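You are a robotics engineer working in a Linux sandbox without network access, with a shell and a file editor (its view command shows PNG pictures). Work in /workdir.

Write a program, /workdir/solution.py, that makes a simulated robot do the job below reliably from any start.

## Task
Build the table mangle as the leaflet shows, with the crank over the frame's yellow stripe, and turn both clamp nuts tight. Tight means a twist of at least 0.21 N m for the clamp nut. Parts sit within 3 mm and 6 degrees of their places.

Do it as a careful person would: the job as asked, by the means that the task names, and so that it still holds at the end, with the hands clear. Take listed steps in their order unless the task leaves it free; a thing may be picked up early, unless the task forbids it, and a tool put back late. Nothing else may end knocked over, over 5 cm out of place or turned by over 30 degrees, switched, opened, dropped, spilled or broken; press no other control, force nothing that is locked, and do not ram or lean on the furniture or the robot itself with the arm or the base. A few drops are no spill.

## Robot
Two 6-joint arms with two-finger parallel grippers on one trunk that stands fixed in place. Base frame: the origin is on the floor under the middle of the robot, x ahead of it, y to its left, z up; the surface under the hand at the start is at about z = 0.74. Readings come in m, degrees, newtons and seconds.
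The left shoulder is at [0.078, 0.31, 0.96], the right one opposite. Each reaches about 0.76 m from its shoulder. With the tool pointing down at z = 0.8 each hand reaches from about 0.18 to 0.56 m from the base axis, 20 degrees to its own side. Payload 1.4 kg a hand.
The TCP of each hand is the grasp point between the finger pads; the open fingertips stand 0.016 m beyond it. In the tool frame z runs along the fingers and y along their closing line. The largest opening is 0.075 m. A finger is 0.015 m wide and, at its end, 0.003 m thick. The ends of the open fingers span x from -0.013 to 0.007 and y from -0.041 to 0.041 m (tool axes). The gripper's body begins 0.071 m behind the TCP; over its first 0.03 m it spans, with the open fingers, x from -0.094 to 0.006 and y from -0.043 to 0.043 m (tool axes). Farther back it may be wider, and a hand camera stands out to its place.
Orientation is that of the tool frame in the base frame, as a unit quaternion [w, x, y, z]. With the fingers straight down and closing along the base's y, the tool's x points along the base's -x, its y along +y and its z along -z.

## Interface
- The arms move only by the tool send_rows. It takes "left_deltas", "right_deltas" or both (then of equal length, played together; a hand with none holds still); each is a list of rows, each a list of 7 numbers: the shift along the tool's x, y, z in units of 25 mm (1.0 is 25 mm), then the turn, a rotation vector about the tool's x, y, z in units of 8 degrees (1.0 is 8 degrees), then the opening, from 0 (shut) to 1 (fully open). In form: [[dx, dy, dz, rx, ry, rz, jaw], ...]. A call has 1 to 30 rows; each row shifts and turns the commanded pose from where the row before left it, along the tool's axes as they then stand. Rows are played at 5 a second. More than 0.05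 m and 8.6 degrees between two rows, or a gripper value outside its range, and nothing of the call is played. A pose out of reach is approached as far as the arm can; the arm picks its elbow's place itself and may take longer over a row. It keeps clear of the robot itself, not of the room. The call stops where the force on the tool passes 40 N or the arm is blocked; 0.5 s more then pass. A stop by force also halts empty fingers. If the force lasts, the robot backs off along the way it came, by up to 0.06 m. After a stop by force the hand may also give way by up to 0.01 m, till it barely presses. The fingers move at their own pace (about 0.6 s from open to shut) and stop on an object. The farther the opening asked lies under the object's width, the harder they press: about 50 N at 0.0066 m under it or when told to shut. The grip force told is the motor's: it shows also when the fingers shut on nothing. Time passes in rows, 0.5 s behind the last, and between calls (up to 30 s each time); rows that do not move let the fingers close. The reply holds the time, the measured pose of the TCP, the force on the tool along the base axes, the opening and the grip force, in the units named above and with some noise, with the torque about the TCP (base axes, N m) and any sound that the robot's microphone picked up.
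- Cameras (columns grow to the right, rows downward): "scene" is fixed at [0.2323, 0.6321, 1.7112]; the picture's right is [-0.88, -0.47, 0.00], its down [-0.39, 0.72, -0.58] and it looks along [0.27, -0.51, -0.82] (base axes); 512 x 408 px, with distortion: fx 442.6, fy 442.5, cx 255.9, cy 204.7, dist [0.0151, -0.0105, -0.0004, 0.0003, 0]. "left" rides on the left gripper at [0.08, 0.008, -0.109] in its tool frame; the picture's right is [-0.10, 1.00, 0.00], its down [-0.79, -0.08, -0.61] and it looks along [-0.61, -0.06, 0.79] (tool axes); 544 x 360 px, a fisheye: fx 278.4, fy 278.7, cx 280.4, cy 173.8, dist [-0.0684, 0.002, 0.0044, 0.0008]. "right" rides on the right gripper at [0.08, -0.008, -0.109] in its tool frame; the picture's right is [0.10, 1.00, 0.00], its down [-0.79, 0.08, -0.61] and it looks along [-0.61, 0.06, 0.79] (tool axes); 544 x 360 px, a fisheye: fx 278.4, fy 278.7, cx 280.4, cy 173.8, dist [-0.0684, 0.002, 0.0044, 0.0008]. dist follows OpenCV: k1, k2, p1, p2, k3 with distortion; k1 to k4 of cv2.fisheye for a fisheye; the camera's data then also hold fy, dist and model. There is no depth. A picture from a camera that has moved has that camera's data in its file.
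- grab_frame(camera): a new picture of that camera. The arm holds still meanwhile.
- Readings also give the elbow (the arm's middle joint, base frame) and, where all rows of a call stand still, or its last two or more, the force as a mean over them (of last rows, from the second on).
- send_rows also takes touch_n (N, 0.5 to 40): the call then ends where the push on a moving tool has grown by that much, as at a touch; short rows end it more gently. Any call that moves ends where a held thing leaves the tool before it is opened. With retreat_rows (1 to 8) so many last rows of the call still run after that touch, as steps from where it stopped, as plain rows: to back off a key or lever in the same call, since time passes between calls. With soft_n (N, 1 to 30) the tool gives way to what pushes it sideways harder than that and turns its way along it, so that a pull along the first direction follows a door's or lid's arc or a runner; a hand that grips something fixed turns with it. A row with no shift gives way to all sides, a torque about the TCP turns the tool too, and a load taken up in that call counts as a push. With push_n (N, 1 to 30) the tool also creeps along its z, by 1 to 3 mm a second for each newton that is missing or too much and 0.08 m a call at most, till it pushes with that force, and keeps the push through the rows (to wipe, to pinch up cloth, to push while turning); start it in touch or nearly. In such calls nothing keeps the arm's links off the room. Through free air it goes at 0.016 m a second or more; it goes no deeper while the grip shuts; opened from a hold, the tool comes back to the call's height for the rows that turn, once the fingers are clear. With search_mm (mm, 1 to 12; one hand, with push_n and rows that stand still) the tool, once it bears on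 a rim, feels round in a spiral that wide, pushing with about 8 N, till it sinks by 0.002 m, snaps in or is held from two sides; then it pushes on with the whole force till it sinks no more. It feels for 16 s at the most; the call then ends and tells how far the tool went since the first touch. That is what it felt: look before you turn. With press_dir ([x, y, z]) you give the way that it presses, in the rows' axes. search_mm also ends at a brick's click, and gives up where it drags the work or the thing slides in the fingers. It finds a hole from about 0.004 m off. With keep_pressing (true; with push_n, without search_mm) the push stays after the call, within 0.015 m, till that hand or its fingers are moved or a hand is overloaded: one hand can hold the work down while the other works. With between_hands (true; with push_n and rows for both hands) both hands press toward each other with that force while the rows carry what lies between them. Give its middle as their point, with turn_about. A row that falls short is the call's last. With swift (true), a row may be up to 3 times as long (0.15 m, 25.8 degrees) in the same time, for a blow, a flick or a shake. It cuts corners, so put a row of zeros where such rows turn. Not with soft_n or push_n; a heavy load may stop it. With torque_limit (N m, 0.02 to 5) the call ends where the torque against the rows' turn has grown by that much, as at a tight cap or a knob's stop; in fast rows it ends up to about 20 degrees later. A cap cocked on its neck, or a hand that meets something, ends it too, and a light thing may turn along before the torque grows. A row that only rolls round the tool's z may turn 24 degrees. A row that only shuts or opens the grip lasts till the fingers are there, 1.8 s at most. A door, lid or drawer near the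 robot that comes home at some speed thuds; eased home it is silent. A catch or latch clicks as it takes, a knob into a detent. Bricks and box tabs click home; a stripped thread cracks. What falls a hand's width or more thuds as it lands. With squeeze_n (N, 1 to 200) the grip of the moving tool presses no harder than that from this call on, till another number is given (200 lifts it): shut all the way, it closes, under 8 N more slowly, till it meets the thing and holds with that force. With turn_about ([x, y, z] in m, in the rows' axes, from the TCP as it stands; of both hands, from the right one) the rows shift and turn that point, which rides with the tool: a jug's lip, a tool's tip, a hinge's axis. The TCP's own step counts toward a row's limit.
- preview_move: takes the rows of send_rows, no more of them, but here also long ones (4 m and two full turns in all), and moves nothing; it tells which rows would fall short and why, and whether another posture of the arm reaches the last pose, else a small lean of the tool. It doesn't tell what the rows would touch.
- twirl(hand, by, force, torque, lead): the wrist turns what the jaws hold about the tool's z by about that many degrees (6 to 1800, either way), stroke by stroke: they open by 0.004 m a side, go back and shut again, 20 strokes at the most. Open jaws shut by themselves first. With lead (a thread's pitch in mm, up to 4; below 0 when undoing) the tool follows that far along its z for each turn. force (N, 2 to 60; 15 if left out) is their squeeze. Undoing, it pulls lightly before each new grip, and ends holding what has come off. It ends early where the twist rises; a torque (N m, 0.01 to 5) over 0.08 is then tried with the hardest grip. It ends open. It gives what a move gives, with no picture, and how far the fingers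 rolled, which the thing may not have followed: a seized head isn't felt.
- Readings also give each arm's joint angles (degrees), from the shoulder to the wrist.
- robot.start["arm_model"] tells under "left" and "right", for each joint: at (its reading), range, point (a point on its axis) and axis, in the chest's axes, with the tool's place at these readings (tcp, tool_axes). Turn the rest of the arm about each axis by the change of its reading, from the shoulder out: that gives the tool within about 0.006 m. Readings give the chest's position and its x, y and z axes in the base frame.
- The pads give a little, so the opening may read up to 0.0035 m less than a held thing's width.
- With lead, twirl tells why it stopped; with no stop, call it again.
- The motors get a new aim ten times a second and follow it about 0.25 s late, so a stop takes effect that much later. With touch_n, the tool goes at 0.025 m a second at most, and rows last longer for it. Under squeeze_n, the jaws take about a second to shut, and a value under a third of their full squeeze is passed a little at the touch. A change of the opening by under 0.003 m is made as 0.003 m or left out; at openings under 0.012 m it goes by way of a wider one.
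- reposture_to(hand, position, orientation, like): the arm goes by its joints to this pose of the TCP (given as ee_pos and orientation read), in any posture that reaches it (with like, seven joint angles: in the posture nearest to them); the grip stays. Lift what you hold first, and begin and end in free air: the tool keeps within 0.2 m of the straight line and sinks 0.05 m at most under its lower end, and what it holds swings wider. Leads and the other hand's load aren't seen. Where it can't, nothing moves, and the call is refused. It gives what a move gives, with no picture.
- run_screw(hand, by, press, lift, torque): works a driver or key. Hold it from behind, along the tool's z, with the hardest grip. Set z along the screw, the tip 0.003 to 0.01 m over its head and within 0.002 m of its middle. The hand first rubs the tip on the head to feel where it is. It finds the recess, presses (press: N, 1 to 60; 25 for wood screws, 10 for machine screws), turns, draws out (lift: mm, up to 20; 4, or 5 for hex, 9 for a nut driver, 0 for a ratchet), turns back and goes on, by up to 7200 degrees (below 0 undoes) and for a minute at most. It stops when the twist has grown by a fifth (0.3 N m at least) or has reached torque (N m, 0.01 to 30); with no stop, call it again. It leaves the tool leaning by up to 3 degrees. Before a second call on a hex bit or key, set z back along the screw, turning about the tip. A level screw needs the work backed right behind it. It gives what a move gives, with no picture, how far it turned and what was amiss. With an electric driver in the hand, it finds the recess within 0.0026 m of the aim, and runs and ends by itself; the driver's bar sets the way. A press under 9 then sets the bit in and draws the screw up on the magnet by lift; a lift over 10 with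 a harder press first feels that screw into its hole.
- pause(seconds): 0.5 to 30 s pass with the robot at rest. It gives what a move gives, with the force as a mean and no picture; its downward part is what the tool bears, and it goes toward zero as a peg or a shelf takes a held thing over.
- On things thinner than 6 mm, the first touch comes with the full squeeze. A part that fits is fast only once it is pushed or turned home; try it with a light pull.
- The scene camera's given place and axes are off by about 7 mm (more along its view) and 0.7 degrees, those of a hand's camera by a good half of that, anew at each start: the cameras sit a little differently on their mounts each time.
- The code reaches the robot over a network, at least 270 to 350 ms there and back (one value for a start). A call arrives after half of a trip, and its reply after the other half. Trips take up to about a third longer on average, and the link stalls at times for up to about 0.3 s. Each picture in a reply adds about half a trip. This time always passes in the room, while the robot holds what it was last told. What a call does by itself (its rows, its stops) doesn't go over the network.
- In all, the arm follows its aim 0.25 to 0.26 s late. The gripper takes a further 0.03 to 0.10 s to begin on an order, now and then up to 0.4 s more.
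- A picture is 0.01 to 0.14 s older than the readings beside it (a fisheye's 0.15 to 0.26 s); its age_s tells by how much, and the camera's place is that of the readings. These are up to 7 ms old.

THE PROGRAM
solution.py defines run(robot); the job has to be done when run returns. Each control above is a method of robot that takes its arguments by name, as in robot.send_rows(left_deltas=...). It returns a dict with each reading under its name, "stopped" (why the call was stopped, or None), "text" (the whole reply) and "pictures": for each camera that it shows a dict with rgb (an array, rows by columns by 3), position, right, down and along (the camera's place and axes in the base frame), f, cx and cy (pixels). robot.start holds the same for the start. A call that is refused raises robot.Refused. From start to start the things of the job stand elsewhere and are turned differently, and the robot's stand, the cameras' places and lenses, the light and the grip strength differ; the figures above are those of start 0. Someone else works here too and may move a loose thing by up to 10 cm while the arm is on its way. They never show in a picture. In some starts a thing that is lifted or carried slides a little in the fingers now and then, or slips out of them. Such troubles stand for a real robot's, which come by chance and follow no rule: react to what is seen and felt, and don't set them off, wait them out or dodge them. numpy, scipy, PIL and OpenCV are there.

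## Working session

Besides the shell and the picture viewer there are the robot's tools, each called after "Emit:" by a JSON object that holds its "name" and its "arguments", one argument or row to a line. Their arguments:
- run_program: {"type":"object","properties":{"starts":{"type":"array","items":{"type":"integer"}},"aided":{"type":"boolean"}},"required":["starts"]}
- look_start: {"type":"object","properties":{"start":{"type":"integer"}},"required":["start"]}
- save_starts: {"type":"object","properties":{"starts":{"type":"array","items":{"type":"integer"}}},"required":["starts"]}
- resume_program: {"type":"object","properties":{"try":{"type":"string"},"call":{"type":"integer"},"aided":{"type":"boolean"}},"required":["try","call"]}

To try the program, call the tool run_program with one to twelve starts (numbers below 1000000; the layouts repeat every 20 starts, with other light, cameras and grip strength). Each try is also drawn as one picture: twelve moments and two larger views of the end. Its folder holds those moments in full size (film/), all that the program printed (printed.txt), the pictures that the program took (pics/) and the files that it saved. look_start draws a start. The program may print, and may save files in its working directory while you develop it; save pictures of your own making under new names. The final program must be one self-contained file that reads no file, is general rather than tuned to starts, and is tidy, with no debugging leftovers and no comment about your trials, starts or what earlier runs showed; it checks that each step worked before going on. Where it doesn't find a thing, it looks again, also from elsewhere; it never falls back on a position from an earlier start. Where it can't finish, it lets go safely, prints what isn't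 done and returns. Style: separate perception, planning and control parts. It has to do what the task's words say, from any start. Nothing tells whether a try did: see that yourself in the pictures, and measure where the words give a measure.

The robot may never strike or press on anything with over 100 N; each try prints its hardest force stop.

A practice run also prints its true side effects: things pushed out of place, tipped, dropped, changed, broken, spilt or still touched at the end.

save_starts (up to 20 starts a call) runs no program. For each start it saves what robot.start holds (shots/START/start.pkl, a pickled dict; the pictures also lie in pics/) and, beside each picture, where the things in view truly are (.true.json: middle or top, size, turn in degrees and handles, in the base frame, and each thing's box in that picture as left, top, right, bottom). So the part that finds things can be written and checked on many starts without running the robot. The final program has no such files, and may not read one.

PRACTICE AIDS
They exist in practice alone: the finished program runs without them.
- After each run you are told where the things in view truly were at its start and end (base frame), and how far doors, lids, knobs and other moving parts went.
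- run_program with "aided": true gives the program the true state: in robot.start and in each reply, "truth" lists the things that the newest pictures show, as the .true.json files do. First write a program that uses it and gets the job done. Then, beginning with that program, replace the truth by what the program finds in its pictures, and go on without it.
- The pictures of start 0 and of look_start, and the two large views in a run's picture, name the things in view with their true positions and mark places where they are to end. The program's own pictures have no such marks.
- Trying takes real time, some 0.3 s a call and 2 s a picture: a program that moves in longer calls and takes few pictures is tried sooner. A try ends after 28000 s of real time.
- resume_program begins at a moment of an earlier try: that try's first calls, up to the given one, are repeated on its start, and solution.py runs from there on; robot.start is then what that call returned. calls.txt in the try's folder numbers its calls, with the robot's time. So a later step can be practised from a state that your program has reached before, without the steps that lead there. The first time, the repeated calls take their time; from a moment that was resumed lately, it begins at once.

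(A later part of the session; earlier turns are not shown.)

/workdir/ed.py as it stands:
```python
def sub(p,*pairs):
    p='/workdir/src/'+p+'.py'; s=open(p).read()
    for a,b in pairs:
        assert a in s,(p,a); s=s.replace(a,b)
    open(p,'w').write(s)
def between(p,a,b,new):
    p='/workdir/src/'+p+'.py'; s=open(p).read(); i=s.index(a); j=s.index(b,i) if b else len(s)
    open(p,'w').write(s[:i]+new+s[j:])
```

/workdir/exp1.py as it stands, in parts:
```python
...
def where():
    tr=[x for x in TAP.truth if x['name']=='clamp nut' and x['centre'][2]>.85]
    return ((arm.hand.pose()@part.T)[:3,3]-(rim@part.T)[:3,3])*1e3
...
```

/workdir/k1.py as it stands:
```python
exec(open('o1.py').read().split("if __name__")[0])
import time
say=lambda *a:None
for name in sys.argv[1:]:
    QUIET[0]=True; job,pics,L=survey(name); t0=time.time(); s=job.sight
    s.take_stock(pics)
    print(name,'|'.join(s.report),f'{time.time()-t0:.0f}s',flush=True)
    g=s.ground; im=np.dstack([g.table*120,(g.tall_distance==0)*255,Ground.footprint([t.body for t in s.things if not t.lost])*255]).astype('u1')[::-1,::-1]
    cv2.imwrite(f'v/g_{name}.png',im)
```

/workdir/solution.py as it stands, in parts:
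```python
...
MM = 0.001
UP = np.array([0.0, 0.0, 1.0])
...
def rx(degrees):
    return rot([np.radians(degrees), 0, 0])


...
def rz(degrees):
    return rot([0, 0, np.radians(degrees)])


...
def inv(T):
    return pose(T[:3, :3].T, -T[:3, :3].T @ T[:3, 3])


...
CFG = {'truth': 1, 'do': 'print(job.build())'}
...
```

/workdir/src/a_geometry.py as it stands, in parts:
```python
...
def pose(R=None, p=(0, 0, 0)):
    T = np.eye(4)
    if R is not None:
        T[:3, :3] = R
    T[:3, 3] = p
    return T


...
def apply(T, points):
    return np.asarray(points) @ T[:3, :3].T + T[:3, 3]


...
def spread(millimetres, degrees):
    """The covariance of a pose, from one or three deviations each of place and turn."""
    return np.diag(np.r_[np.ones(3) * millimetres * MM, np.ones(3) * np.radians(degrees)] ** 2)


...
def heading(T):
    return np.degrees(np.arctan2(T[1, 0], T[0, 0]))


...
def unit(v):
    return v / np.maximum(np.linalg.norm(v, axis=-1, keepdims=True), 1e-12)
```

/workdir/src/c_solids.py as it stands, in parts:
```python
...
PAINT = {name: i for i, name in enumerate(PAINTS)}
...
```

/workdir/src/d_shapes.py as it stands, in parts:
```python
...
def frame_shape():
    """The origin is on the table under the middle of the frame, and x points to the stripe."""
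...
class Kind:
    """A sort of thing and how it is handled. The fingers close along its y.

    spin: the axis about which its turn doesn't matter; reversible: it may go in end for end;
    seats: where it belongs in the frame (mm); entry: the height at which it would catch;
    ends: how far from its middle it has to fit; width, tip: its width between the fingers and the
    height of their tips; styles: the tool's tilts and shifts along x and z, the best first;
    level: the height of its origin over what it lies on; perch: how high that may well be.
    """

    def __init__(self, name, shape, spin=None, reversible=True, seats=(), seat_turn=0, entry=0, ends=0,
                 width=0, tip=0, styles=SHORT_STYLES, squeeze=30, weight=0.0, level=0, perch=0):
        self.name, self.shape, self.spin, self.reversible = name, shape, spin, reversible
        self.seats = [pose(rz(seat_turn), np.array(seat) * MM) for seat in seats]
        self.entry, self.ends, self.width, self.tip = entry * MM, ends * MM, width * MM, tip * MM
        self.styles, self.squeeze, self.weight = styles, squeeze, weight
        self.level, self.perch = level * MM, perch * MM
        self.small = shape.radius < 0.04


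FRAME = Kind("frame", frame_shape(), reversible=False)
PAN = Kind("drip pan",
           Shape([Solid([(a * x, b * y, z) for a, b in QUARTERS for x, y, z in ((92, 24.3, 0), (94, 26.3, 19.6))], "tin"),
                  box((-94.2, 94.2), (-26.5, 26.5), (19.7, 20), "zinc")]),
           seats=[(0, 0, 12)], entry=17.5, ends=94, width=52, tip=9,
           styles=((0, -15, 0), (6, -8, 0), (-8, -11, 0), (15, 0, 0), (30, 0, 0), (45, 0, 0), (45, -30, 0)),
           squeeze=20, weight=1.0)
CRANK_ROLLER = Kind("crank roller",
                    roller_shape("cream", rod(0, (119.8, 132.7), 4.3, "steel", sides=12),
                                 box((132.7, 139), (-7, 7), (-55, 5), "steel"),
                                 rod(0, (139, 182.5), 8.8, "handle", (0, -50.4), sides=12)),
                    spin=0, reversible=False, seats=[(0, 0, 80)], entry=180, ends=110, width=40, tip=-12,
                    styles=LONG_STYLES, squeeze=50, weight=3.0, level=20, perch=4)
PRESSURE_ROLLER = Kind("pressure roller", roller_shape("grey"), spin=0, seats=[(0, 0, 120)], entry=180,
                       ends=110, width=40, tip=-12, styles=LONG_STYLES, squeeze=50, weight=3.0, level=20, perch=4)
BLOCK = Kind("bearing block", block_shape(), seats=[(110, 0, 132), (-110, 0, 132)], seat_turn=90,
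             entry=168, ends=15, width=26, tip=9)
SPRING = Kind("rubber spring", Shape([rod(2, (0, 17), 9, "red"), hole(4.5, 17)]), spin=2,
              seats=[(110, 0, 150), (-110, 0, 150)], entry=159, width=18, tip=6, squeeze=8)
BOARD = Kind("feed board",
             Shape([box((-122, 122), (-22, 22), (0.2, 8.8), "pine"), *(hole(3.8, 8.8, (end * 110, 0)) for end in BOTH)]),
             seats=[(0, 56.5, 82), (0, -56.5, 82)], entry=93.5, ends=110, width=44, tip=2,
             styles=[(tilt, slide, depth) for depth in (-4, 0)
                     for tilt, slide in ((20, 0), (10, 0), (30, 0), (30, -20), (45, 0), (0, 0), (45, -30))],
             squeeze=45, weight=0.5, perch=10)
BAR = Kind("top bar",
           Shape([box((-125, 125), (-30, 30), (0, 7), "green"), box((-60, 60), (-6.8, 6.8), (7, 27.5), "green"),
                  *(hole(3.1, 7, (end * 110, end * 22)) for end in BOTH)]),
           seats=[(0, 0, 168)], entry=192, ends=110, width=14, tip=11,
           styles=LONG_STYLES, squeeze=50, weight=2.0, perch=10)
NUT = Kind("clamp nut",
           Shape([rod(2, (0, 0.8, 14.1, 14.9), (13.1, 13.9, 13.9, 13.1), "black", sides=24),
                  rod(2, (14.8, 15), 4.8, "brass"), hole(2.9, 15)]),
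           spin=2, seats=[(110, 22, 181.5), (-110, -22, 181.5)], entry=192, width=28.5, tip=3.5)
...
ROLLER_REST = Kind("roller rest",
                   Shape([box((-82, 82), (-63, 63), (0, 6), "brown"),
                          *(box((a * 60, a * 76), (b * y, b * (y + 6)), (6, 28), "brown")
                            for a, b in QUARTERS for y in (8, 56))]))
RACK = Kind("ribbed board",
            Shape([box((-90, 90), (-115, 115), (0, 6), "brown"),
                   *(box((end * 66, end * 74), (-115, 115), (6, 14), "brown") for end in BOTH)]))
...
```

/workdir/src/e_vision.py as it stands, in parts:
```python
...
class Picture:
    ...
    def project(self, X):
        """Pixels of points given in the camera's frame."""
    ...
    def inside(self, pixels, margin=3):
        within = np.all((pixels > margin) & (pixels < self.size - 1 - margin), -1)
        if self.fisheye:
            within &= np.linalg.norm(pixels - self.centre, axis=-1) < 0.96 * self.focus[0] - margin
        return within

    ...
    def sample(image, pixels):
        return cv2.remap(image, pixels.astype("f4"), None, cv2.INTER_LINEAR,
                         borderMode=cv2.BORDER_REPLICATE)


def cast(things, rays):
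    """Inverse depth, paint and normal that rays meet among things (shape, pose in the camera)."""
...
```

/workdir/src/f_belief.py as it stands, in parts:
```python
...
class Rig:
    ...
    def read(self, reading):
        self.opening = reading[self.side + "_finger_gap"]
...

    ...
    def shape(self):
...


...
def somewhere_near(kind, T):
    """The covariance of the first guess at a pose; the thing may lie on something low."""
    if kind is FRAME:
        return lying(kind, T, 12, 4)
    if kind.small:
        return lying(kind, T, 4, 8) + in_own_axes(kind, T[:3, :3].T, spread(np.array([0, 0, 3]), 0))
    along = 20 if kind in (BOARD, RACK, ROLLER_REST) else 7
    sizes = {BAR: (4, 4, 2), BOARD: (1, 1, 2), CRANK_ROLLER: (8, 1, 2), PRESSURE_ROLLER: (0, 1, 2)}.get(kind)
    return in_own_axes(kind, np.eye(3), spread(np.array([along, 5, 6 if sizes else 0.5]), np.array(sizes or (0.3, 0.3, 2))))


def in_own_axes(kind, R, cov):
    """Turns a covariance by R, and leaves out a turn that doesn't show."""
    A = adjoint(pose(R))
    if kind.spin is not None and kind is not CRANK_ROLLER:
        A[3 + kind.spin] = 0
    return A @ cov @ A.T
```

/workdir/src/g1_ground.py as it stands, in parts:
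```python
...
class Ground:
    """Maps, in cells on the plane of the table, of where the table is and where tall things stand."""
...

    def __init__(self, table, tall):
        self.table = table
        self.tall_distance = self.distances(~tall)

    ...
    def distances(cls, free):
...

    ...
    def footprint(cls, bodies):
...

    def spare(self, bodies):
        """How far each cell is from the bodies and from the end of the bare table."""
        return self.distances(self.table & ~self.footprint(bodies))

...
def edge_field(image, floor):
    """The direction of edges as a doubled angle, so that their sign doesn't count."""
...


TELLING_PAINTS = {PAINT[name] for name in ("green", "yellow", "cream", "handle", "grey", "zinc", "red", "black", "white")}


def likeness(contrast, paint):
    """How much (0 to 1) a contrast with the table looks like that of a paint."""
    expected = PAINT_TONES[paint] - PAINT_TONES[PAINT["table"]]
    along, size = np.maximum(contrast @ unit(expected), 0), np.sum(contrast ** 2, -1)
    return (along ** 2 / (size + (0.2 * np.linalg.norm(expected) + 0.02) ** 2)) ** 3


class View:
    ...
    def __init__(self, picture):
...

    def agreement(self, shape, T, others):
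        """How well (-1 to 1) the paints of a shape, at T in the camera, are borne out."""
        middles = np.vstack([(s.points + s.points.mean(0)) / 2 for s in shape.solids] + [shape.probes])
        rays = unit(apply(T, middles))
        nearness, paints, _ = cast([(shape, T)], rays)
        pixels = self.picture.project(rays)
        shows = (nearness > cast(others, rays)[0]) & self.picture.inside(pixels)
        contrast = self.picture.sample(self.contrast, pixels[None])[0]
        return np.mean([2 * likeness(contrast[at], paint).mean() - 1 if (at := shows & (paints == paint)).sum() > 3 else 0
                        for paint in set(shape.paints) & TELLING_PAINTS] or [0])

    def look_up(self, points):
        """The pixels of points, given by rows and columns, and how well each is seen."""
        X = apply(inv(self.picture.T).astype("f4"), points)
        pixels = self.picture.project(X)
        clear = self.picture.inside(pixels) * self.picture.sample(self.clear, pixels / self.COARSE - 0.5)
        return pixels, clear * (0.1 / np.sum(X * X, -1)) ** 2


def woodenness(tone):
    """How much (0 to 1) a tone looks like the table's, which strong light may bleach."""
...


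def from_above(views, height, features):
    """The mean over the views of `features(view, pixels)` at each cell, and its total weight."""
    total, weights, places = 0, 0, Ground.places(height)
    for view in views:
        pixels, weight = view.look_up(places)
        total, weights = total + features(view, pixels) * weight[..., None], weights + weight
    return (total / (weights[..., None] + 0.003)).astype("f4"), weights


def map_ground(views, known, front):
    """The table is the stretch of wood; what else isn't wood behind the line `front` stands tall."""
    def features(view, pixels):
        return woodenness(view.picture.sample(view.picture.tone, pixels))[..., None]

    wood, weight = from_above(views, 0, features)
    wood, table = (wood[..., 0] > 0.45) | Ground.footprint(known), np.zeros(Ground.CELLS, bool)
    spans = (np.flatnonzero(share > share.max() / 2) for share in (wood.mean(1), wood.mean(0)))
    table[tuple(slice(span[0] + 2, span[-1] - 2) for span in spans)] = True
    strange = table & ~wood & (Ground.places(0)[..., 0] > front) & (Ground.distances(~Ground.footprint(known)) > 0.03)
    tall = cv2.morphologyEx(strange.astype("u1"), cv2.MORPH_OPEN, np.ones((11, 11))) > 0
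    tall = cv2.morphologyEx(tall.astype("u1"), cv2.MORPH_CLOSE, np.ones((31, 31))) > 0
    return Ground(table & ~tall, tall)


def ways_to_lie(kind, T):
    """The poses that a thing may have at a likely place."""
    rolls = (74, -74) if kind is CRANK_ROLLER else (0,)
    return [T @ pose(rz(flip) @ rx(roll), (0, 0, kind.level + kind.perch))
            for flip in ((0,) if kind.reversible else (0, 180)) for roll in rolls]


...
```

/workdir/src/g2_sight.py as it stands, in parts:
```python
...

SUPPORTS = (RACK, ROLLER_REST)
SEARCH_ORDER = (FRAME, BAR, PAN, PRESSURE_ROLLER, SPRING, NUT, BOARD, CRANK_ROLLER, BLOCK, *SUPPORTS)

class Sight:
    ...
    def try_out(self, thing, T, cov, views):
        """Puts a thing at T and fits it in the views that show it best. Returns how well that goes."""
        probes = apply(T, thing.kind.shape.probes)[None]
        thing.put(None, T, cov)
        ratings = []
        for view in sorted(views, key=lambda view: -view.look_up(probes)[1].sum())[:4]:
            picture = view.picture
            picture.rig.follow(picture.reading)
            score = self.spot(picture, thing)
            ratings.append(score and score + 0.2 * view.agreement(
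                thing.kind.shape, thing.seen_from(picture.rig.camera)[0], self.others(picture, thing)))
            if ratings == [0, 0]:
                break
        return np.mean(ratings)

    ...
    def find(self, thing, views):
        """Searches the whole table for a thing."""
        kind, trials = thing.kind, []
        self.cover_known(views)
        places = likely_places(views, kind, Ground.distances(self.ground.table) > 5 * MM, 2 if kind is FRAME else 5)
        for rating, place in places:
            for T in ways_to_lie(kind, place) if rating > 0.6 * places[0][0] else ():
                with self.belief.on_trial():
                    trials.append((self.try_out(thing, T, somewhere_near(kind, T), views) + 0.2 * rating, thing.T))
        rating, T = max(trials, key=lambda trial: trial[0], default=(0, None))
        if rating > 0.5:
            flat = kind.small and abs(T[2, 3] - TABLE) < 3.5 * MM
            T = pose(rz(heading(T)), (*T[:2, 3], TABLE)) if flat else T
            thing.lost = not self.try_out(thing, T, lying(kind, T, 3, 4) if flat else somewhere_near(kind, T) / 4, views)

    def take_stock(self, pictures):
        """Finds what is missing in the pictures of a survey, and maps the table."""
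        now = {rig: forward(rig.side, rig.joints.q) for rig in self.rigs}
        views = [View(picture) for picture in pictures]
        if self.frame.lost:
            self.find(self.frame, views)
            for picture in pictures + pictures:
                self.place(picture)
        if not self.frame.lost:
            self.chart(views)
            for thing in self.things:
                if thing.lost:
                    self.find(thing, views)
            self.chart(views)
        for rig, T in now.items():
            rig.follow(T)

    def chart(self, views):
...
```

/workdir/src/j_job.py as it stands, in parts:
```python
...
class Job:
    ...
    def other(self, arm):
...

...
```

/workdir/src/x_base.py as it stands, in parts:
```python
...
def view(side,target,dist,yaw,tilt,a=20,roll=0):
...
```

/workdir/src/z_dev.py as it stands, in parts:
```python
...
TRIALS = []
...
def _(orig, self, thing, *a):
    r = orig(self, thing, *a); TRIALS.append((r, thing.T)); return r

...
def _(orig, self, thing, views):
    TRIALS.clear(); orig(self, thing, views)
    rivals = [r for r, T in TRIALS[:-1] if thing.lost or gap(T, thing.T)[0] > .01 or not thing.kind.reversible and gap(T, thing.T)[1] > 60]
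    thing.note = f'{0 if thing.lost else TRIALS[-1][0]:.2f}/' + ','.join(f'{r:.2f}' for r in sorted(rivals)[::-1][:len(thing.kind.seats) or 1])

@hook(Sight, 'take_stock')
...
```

View /workdir/v/a.png

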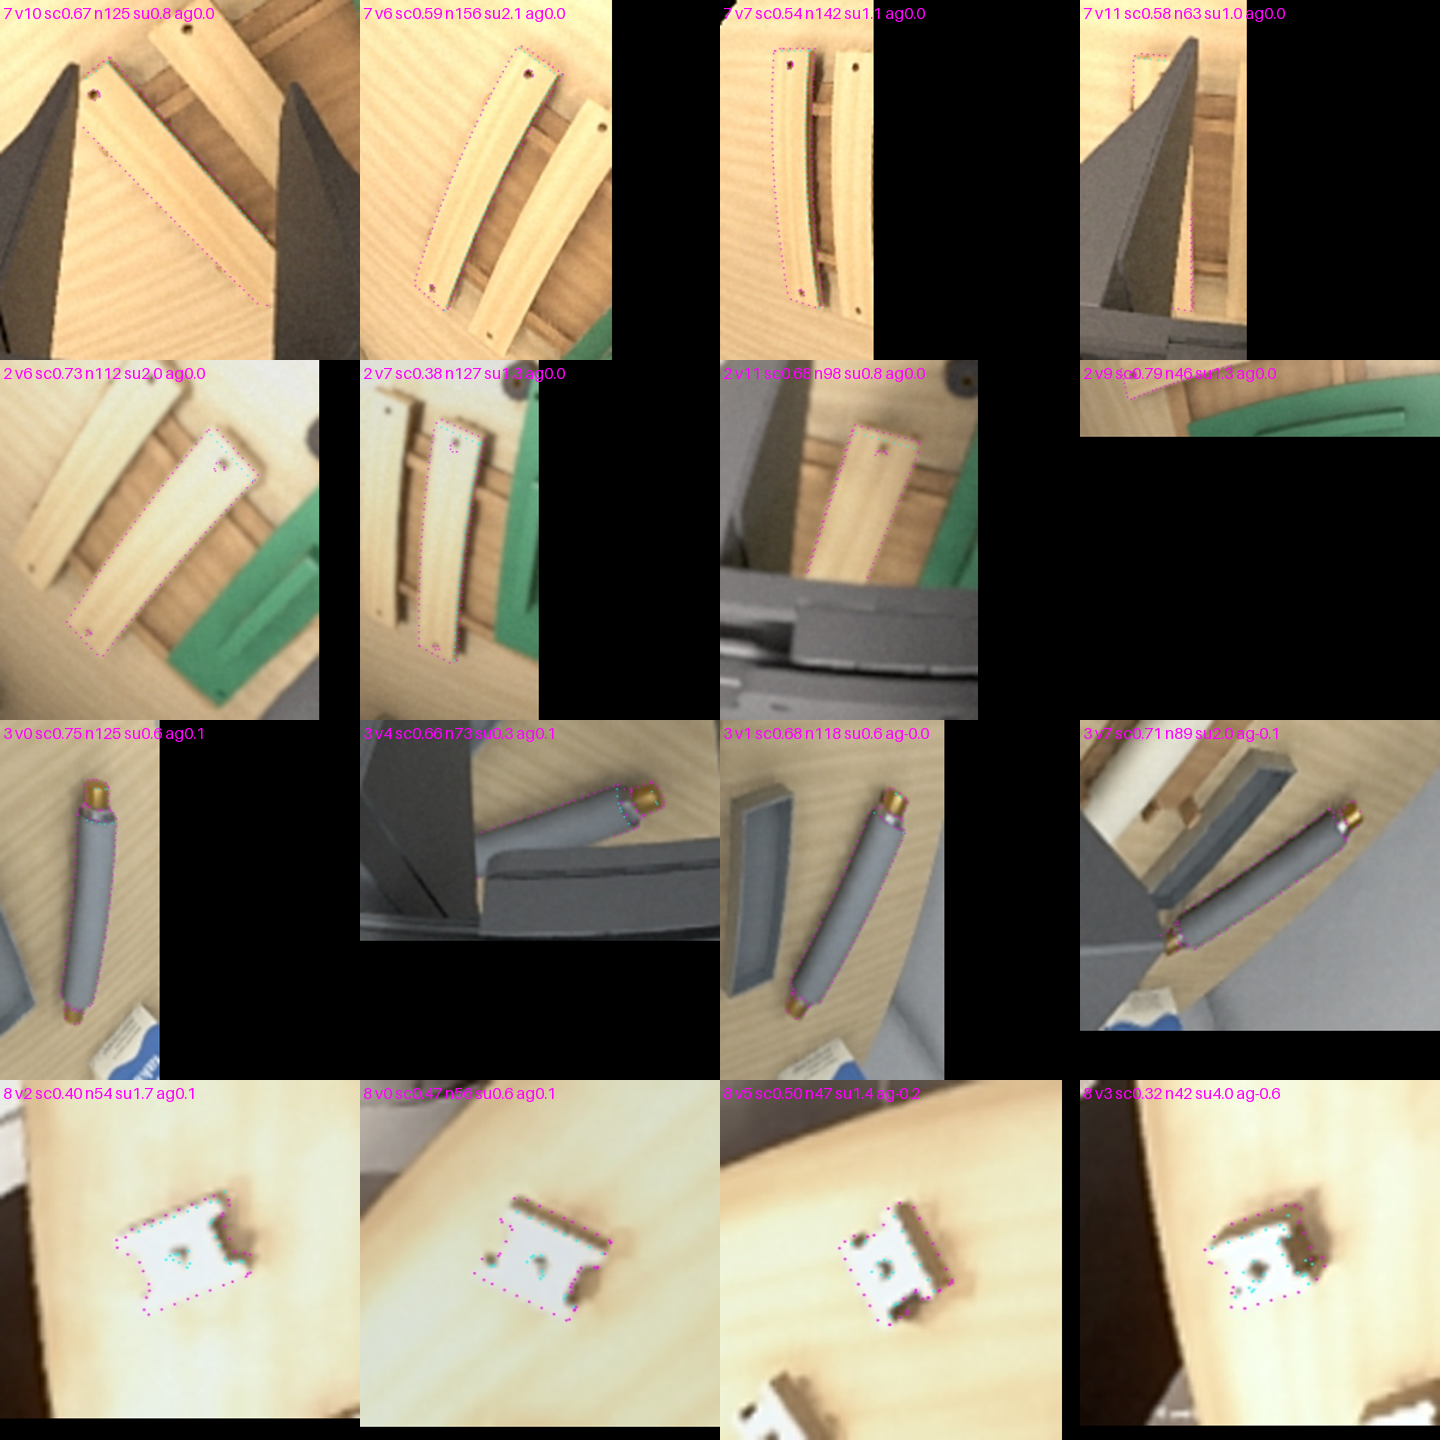

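```bash
cd /workdir; python - <<'E'
from ed import *
between('g1_ground','    def agreement(','    def look_up(','''    def agreement(self, kind, T, others):
        """How well the picture bears out the telling paint of a kind at T in the camera; 0 if hidden."""
        solids = [solid for solid in kind.shape.solids if solid.paint == kind.mark]
        rays = unit(apply(T, np.vstack([(s.points + s.points.mean(0)) / 2 for s in solids])))
        nearness, paints, _ = cast([(kind.shape, T)], rays)
        pixels = self.picture.project(rays)
        shows = (paints == kind.mark) & (nearness > cast(others, rays)[0]) & self.picture.inside(pixels)
        alike = likeness(self.picture.sample(self.contrast, pixels[None])[0], kind.mark)
        return np.sum(alike[shows] - 0.3) / (shows.sum() + 1)

''')
s=open('src/g1_ground.py').read()
s=s.replace('''TELLING_PAINTS = {PAINT[name] for name in ("green", "yellow", "cream", "handle", "grey", "zinc", "red", "black", "white")}


''','')
s=s.replace('''    return (along ** 2 / (size''','''    if paint == PAINT["pine"]:
        return np.clip(1 + contrast[..., 0] / 0.15, 0, 1.3)
    return (along ** 2 / (size''')
s=s[:s.index('def ways_to_lie')]+'''def stencil(kind, yaw, paints):
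    """Weights round the middle of a kind, seen from above, for the maps of its paints and of edges."""
    half = int(kind.shape.radius / Ground.CELL) + 6
    cells = np.dstack([*np.mgrid[-half:half + 1, -half:half + 1] * Ground.CELL, np.full((2 * half + 1,) * 2, -3.0)])
    nearness, painted, _ = kind.shape.cast(3 * UP, cells.reshape(-1, 3) @ rz(yaw) / 3)
    height = np.where(nearness > 0, 3 - 1 / np.maximum(nearness, 0.1), -0.01).reshape(cells.shape[:2])
    layers = []
    for paint, width in zip(paints, (12 * MM, 6 * MM)):
        body = (painted.reshape(height.shape) == paint) & (height > -0.01)
        ring = ~body & (Ground.distances(~body) < width)
        layers.append(body / body.sum() - ring / ring.sum())
    edges = edge_field(cv2.GaussianBlur(np.minimum(height, 0.02).astype("f4"), (0, 0), 1.0), 1.5 * MM)
    return np.dstack([*layers, edges / np.sum(edges ** 2)])


def likely_places(views, kind, perch, allowed, count):
    """Ratings and poses at which the views show the colour and outline of a kind, the best first."""
    paints = [kind.paint] + [kind.mark] * (kind is BOARD)

    def features(view, pixels):
        contrast = view.picture.sample(view.contrast, pixels)
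        return np.dstack([*(likeness(contrast, paint) for paint in paints), edge_field(contrast, 0.03)])

    maps = from_above(views, perch + (kind.level or min(kind.shape.high[2], 0.012)), features)[0]
    yaws, ratings = np.arange(0, 180, 180 if kind.spin == 2 else 15 if kind.small else 2), []
    for yaw in yaws:
        weights = stencil(kind, yaw, paints)
        ratings.append(sum(cv2.filter2D(maps[..., k], -1, weights[..., k]) for k in range(maps.shape[2])))
    rating, yaw = np.max(ratings, 0) * allowed, yaws[np.argmax(ratings, 0)]
    places, found = Ground.places(perch + kind.level), []
    for _ in range(count):
        cell = np.unravel_index(rating.argmax(), rating.shape)
        T = pose(rz(yaw[cell]), places[cell])
        found.append((rating[cell], T))
        rating[np.all(np.abs(apply(inv(T), places)[..., :2]) < np.maximum(0.2 * kind.shape.high[:2], 0.016), -1)] = 0
    return found


def ways_to_lie(kind, T):
    """The poses that a thing may have at a likely place."""
    rolls = (74, -74) if kind is CRANK_ROLLER else (0,)
    return [T @ pose(rz(flip) @ rx(roll)) for flip in ((0,) if kind.reversible else (0, 180)) for roll in rolls]
'''
s=s.replace('''    def __init__(self, table, tall):
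        self.table = table
''','''    def __init__(self, table, tall):
        self.table, self.bare = table, table & ~tall
''').replace('self.distances(self.table & ~self.footprint(bodies))','self.distances(self.bare & ~self.footprint(bodies))').replace('Ground(table & ~tall, tall)','Ground(table, tall)')
open('src/g1_ground.py','w').write(s)
sub('d_shapes',('perch: how high that may well be.','perches: how high that may be;\n    paint, mark: its main paint, and the one that tells best whether and which way it is there.'),
('level=0, perch=0):','level=0, perches=(0,),\n                 paint=None, mark=None):'),
('self.level, self.perch = level * MM, perch * MM','self.level, self.perches = level * MM, np.array(perches) * MM\n        self.paint = PAINT.get(paint, shape.paints[0])\n        self.mark = PAINT.get(mark, self.paint)'),
('level=20, perch=4)\nPRESS','level=20, perches=(4,), mark="handle")\nPRESS'),('level=20, perch=4)\nBLOCK','level=20, perches=(4,))\nBLOCK'),
('weight=0.5, perch=10)','weight=0.5, perches=(14, 0), mark="hole")'),('weight=2.0, perch=10)','weight=2.0, perches=(10,))'),
('squeeze=20, weight=1.0)','squeeze=20, weight=1.0, paint="zinc")'),('frame_shape(), reversible=False)','frame_shape(), reversible=False, mark="yellow")'))
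between('f_belief','    along = 20 if kind','def in_own_axes','''    millimetres, degrees = {BAR: ((6, 4, 6), (4, 4, 2)), BOARD: ((6, 3, 2), (1, 0.7, 1.5)),
                            CRANK_ROLLER: ((7, 4, 4), (8, 1, 2)), PRESSURE_ROLLER: ((7, 4, 4), (0, 1, 2)),
                            PAN: ((6, 4, 1), (0.3, 0.3, 2))}.get(kind, ((12, 12, 0.5), (0.3, 0.3, 3)))
    return spread(np.array(millimetres), np.array(degrees))


''')
sub('g2_sight',('''score + 0.2 * view.agreement(
                thing.kind.shape, thing''','''score + 0.5 * view.agreement(
                thing.kind, thing'''),
('''        places = likely_places(views, kind, Ground.distances(self.ground.table) > 5 * MM, 2 if kind is FRAME else 5)
        for rating, place in places:
            for T in ways_to_lie(kind, place) if rating > 0.6 * places[0][0] else ():
''','''        allowed = self.ground.table
        if kind in SUPPORTS:
            borne = [other.body for other in self.things if other.kind in SUPPORTS[kind] and not other.lost]
            allowed = allowed & (Ground.distances(~Ground.footprint(borne)) < 0.06)
        places = [place for perch in kind.perches
                  for place in likely_places(views, kind, perch, allowed, 2 if kind is FRAME else 5)]
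        for rating, place in places:
            for T in ways_to_lie(kind, place) if rating > 0.6 * max(place[0] for place in places) else ():
'''),('+ 0.2 * rating','+ 0.3 * rating'),
('SUPPORTS = (RACK, ROLLER_REST)','SUPPORTS = {RACK: (BOARD, BAR), ROLLER_REST: (CRANK_ROLLER, PRESSURE_ROLLER)}'),
('''                    trials.append((self''','''                    self.dbg = rating
                    trials.append((self'''))
sub('z_dev',('TRIALS.append((r, thing.T))','TRIALS.append((r + .3 * self.dbg, thing.T))'),('TRIALS[-1][0]:.2f','max(t[0] for t in TRIALS[:-1]):.2f'))
E
(python k1.py 032_start0 032_start2 032_start3 > /tmp/a.txt 2>&1 &  python k1.py 032_start8 032_start1 032_start7 > /tmp/b.txt 2>&1; wait); cat /tmp/a.txt /tmp/b.txt | tail -20
```

```text
032_start0 frame 1.01/0.72 5,2|top 1.33/0.94 4,1|drip 1.28/1.15 4,0|press 1.28/0.90 2,-1|rubbe 1.26/1.19,0.29 2,0|rubbe 1.19/0.29,0.26 4,0|clamp 1.17/1.11 3,1|clamp 1.11/ 4,1|feed 1.13/0.78,0.75 5,1|feed 0.78/0.74,0.62 4,1|crank 1.12/0.85 3,-2|beari 1.18/1.11 2,0|beari 1.11/ 2,0|ribbe 0.77/0.62 5,-0|rolle 0.77/0.49 3,0 128s
032_start2 frame 0.85/0.59 3,2|top 1.29/0.99 2,-1|drip 1.21/0.94 3,-0|press 1.13/0.67 2,-1|rubbe 1.21/1.08 2,0|rubbe 1.07/0.29,0.24 2,0|clamp 1.13/0.98 2,0|clamp 0.98/ 2,1|feed 0.96/0.73,0.71 6,-2|feed 0.60/0.56,0.55 3,1|crank 0.97/0.72 3,-2|beari 0.71/0.65,0.63 0,3|beari 0.65/0.63,0.45 2,1|ribbe 0.59/0.29 2,-0|rolle 0.71/0.44 2,0 119s
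032_start3 frame 0.92/0.74 3,2|top 1.34/0.56 3,1|drip 1.18/1.05 3,0|press 1.07/0.61 4,0|rubbe 1.28/1.19,0.32 2,0|rubbe 1.19/0.32,0.26 6,1|clamp 1.25/1.23 2,1|clamp 1.23/ 3,1|feed 1.21/0.83,0.78 3,1|feed 0.82/0.69,0.64 4,-1|crank 1.11/0.84 3,-2|beari 1.01/0.96 2,0|beari 0.86/ 3,0|ribbe 0.77/0.66 3,0|rolle 0.85/ 1,0 119s
032_start8 frame 0.94/0.77 5,2|top 1.45/1.09 4,-0|drip 1.24/1.10 4,0|press 1.21/0.66 4,1|rubbe 1.23/1.21,0.41 1,0|rubbe 1.21/0.43,0.42 2,1|clamp 1.03/0.95 2,1|clamp 0.95/ 2,1|feed 1.09/0.90,0.85 3,-2|feed 0.89/0.85,0.62 4,0|crank 1.01/0.76 2,1|beari 0.88/0.58,0.54 0,0|beari 0.58/0.54,0.29 389,1,65° BAD|ribbe 0.82/0.64 3,-1|rolle 0.70/0.34 3,1 129s
032_start1 frame 0.99/0.68 2,2|top 1.35/0.43 2,-3|drip 0.93/0.86 4,-0|press 1.17/0.94 2,-2|rubbe 1.27/1.22,0.26 2,1|rubbe 1.23/0.32,0.26 2,0|clamp 1.26/1.20 2,1|clamp 1.20/ 2,0|feed 0.95/0.77,0.71 3,-6|feed 0.77/0.67,0.64 591,2,-21° BAD|crank 0.00/0.33 LOST|beari 0.91/0.81 1,0|beari 0.81/0.54 3,0|ribbe 0.00/0.48 LOST|rolle 0.68/0.34 2,0 111s
032_start7 frame 0.90/0.68 2,2|top 1.39/0.86 2,-0|drip 1.21/0.91 2,0|press 1.12/0.78 1,-1|rubbe 1.26/1.20,0.26 1,0|rubbe 1.20/0.26 2,0|clamp 1.16/0.95 1,0|clamp 0.95/ 2,0|feed 1.00/0.85,0.82 2,1|feed 0.77/0.59,0.58 1,-0|crank 1.02/0.72 1,-2|beari 1.09/1.06 1,0|beari 1.06/ 1,1|ribbe 0.81/0.59 1,0|rolle 0.68/0.39 2,0 117s
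```

```bash
cd /workdir; python - <<'E'
from ed import *
between('g1_ground','    def agreement(','    def look_up(','''    def agreement(self, kind, T, others):
        """How much the telling paint of a kind, at T in the camera, stands out there; 0 if it is hidden."""
        ratings = [0.0]
        for solid in (solid for solid in kind.shape.solids if solid.paint == kind.mark):
            middle = solid.points.mean(0)
            inner, outer = (solid.points + middle) / 2, solid.points + 5 * MM * unit(solid.points - middle)
            rays = unit(apply(T, np.vstack([inner, outer])))
            nearness, paints, _ = cast([(kind.shape, T)], rays)
            pixels = self.picture.project(rays)
            shows = (nearness >= cast(others, rays)[0]) & self.picture.inside(pixels)
            alike = likeness(self.picture.sample(self.contrast, pixels[None])[0], kind.mark)
            on, off = alike[shows & (paints == kind.mark)], alike[shows & (paints != kind.mark)]
            if len(on) > 1 and len(off) > 1:
                ratings.append(on.mean() - off.mean() - 0.15)
        return sum(ratings) / max(len(ratings) - 1, 1)

''')
between('g1_ground','def map_ground(','    spans =','''def map_ground(views, known, front):
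    """The table is the stretch of wood; what else isn't wood behind the line `front` stands tall."""
    def features(view, pixels):
        return woodenness(view.picture.sample(view.picture.tone, pixels))[..., None]

    wood = (from_above(views, 0, features)[..., 0] > 0.45) | Ground.footprint(known)
    table = np.zeros(Ground.CELLS, bool)
''')
between('g1_ground','def stencil(','def likely_places','''def stencils(kind, yaws, paints):
    """For each yaw, weights round the middle of a kind, seen from above, for its paints and its edges."""
    half = int(kind.shape.radius / Ground.CELL) + 6
    size = (2 * half + 1,) * 2
    cells = np.dstack([*(np.indices(size) - half) * Ground.CELL, np.full(size, -3.0)])
    nearness, painted, _ = (a.reshape(*size, -1)[..., 0] for a in kind.shape.cast(3 * UP, cells.reshape(-1, 3) / 3))
    layers = [np.where(nearness > 0, np.minimum(3.01 - 1 / np.maximum(nearness, 0.1), 0.03), 0)]
    for paint, width in zip(paints, (12 * MM, 6 * MM)):
        body = (painted == paint) & (nearness > 0)
        ring = ~body & (Ground.distances(~body) < width)
        layers.append(body / body.sum() - ring / ring.sum())
    for yaw in yaws:
        turned = cv2.warpAffine(np.dstack(layers).astype("f4"), cv2.getRotationMatrix2D((half, half), float(yaw), 1), size)
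        edges = edge_field(cv2.GaussianBlur(turned[..., 0], (0, 0), 1.0), 1.5 * MM)
        yield np.dstack([turned[..., 1:], edges / np.sum(edges ** 2)])


''')
sub('g1_ground',('at each cell, and its total weight.','at each cell of a level plane.'),('.astype("f4"), weights\n','.astype("f4")\n'),('features)[0]\n    yaws','features)\n    yaws'),
('''    yaws, ratings = np.arange(0, 180, 180 if kind.spin == 2 else 15 if kind.small else 2), []
    for yaw in yaws:
        weights = stencil(kind, yaw, paints)
        ratings.append(sum(cv2.filter2D(maps[..., k], -1, weights[..., k]) for k in range(maps.shape[2])))
''','''    yaws = np.arange(0, 180, 180 if kind.spin == 2 else 15 if kind.small else 2 if kind is BOARD else 4)
    ratings = [sum(cv2.filter2D(maps[..., k], -1, weights[..., k]) for k in range(maps.shape[2]))
               for weights in stencils(kind, yaws, paints)]
'''),('np.ones((11, 11))','np.ones((17, 17))'))
sub('g2_sight',('PRESSURE_ROLLER, SPRING, NUT, BOARD, CRANK_ROLLER, BLOCK','PRESSURE_ROLLER, CRANK_ROLLER, SPRING, NUT, BOARD, BLOCK'),
('allowed = self.ground.table\n','allowed = self.ground.bare if kind.small or kind is BOARD else self.ground.table\n'),
('''            self.chart(views)
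            for thing in self.things:
                if thing.lost:
                    self.find(thing, views)
''','''            for thing in self.things:
                if thing.lost:
                    self.chart(views)
                    self.find(thing, views)
'''))
sub('z_dev',("sorted(rivals)[::-1][:len(thing.kind.seats) or 1])","sorted(rivals)[::-1][:len(thing.kind.seats) or 1])\n    if CFG.get('list') == thing.kind.name: print([(round(r, 2), *np.round(T[:3, 3] * 1e3).tolist(), round(heading(T))) for r, T in TRIALS])"))
E
sed -i 's/^say=lambda.*/say=lambda *a:None; CFG["list"]=os.environ.get("LIST")/' k1.py
(LIST="feed board" python k1.py 032_start1 032_start2 > /tmp/a.txt 2>&1 &  python -m cProfile -o /tmp/prof k1.py 032_start8 > /tmp/b.txt 2>&1; wait); cat /tmp/a.txt /tmp/b.txt | sed 's/np.float64//g' | tail -20; python -c "
import pstats; pstats.Stats('/tmp/prof').sort_stats('cumtime').print_stats(22)" | awk 'NR>8{print $1,$2,$4,$6}' | sed 's/\/.*\///'
```

```text
[((0.97), 518.0, -301.0, 751.0, 24), ((0.66), 545.0, -289.0, 752.0, 24), ((0.71), 499.0, -308.0, 752.0, 24), ((0.6), 558.0, -283.0, 752.0, 24), ((0.65), 478.0, -318.0, 751.0, 24), ((1.01), 520.0, -302.0, 746.0, 24), ((0.77), 538.0, -295.0, 744.0, 24), ((0.74), 495.0, -314.0, 742.0, 24), ((0.68), 564.0, -285.0, 740.0, 24), ((0.55), 361.0, -122.0, 739.0, 91), ((0.89), 520.0, -302.0, 747.0, 24)]
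[((0.71), 549.0, -369.0, 750.0, 24), ((0.64), 797.0, 128.0, 757.0, 85), ((0.3), 356.0, -367.0, 755.0, 88), ((0.32), 348.0, -484.0, 755.0, 90), ((0.52), 356.0, 13.0, 753.0, 90), ((0.69), 362.0, -123.0, 738.0, 90), ((0.57), 360.0, 2.0, 738.0, 90), ((0.54), 360.0, -31.0, 739.0, 90), ((0.69), 557.0, -369.0, 741.0, 24), ((0.56), 360.0, 27.0, 739.0, 90), ((0.75), 549.0, -370.0, 750.0, 24)]
032_start1 frame 1.06/0.72 3,2|top 1.41/1.04 2,-2|drip 1.00/0.99 5,-0|press 1.22/0.71 2,-2|crank 1.12/0.78 2,-2|rubbe 1.23/1.20,0.26 2,1|rubbe 1.20/0.26,0.26 2,0|clamp 1.26/1.21 3,1|clamp 1.22/ 2,0|feed 1.01/0.77,0.74 3,-6|feed 0.71/0.69,0.69 3,-4|beari 0.92/0.86 1,0|beari 0.86/ 3,0|ribbe 0.79/0.29 2,-1|rolle 0.65/0.33 2,0 102s
[((1.03), 577.0, -403.0, 752.0, 166), ((0.93), 567.0, -399.0, 756.0, 167), ((0.97), 580.0, -403.0, 751.0, 167), ((0.61), 540.0, -393.0, 755.0, 167), ((0.68), 554.0, -474.0, 754.0, 167), ((0.94), 582.0, -404.0, 744.0, 166), ((0.69), 564.0, -400.0, 744.0, 166), ((0.79), 588.0, -404.0, 740.0, 167), ((0.49), 355.0, -606.0, 741.0, 90), ((0.65), 562.0, -480.0, 743.0, 166), ((0.88), 578.0, -403.0, 752.0, 166)]
[((0.68), 554.0, -474.0, 754.0, 167), ((0.48), 351.0, -594.0, 755.0, 90), ((0.4), 577.0, -480.0, 753.0, 166), ((0.53), 446.0, -680.0, 756.0, 0), ((0.42), 535.0, -468.0, 755.0, 166), ((0.5), 355.0, -607.0, 741.0, 90), ((0.69), 567.0, -481.0, 739.0, 166), ((0.44), 456.0, -695.0, 740.0, 0), ((0.45), 357.0, 113.0, 740.0, 90), ((0.51), 358.0, -266.0, 741.0, 90), ((0.68), 564.0, -481.0, 738.0, 166)]
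032_start2 frame 0.92/0.63 3,2|top 1.35/0.95 2,-1|drip 1.31/1.02 3,-0|press 1.17/0.63 3,-1|crank 1.02/0.84 3,-3|rubbe 1.16/1.05 2,0|rubbe 1.05/0.31,0.24 2,0|clamp 1.14/1.00 2,0|clamp 1.00/ 2,1|feed 1.03/0.93,0.79 6,-2|feed 0.69/0.68,0.53 10,-15 BAD|beari 0.73/0.65,0.55 2,1|beari 0.65/0.56,0.48 2,1|ribbe 0.63/0.39 2,-0|rolle 0.59/0.36 2,0 69s
032_start8 frame 1.03/0.79 5,2|top 1.51/1.11 4,-0|drip 1.32/0.73 4,0|press 1.26/0.79 4,1|crank 1.08/0.77 2,1|rubbe 1.16/1.15,0.47 1,0|rubbe 1.15/0.48,0.47 2,1|clamp 1.09/1.00 2,1|clamp 1.01/ 2,1|feed 1.16/1.05,0.89 3,-2|feed 1.05/0.88,0.68 4,-1|beari 0.89/0.55,0.53 0,0|beari 0.55/0.52,0.31 389,1,65° BAD|ribbe 0.90/0.36 3,-1|rolle 0.64/0.38 3,1 109s
461/1 0.010 110.883 {built-in
1 0.000 110.883 k1.py:1(<module>)
1000/13 0.003 109.745 <string>:65(<lambda>)
1 0.000 108.788 <string>:197(_)
1 0.000 108.784 g2_sight.py:112(take_stock)
15 0.001 80.740 <string>:190(_)
15 0.025 80.727 g2_sight.py:91(find)
424 0.005 43.683 <string>:85(_)
424 0.027 43.675 g2_sight.py:49(spot)
17 0.203 39.097 g1_ground.py:154(likely_places)
102 0.001 38.637 <string>:186(_)
102 0.008 38.636 g2_sight.py:70(try_out)
446 0.006 34.217 <string>:80(_)
446 0.297 34.210 e_vision.py:213(__init__)
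2784 0.297 28.960 {built-in
3172 0.018 26.779 g1_ground.py:164(<genexpr>)
2469 26.761 26.761 {filter2D}
32 0.230 24.845 g1_ground.py:113(from_above)
15 0.000 19.489 g2_sight.py:129(chart)
8412 1.649 19.214 e_vision.py:81(cast)
2208 1.088 18.485 e_vision.py:100(__init__)
15590 12.229 16.750 c_solids.py:87(cast)
   
   
```

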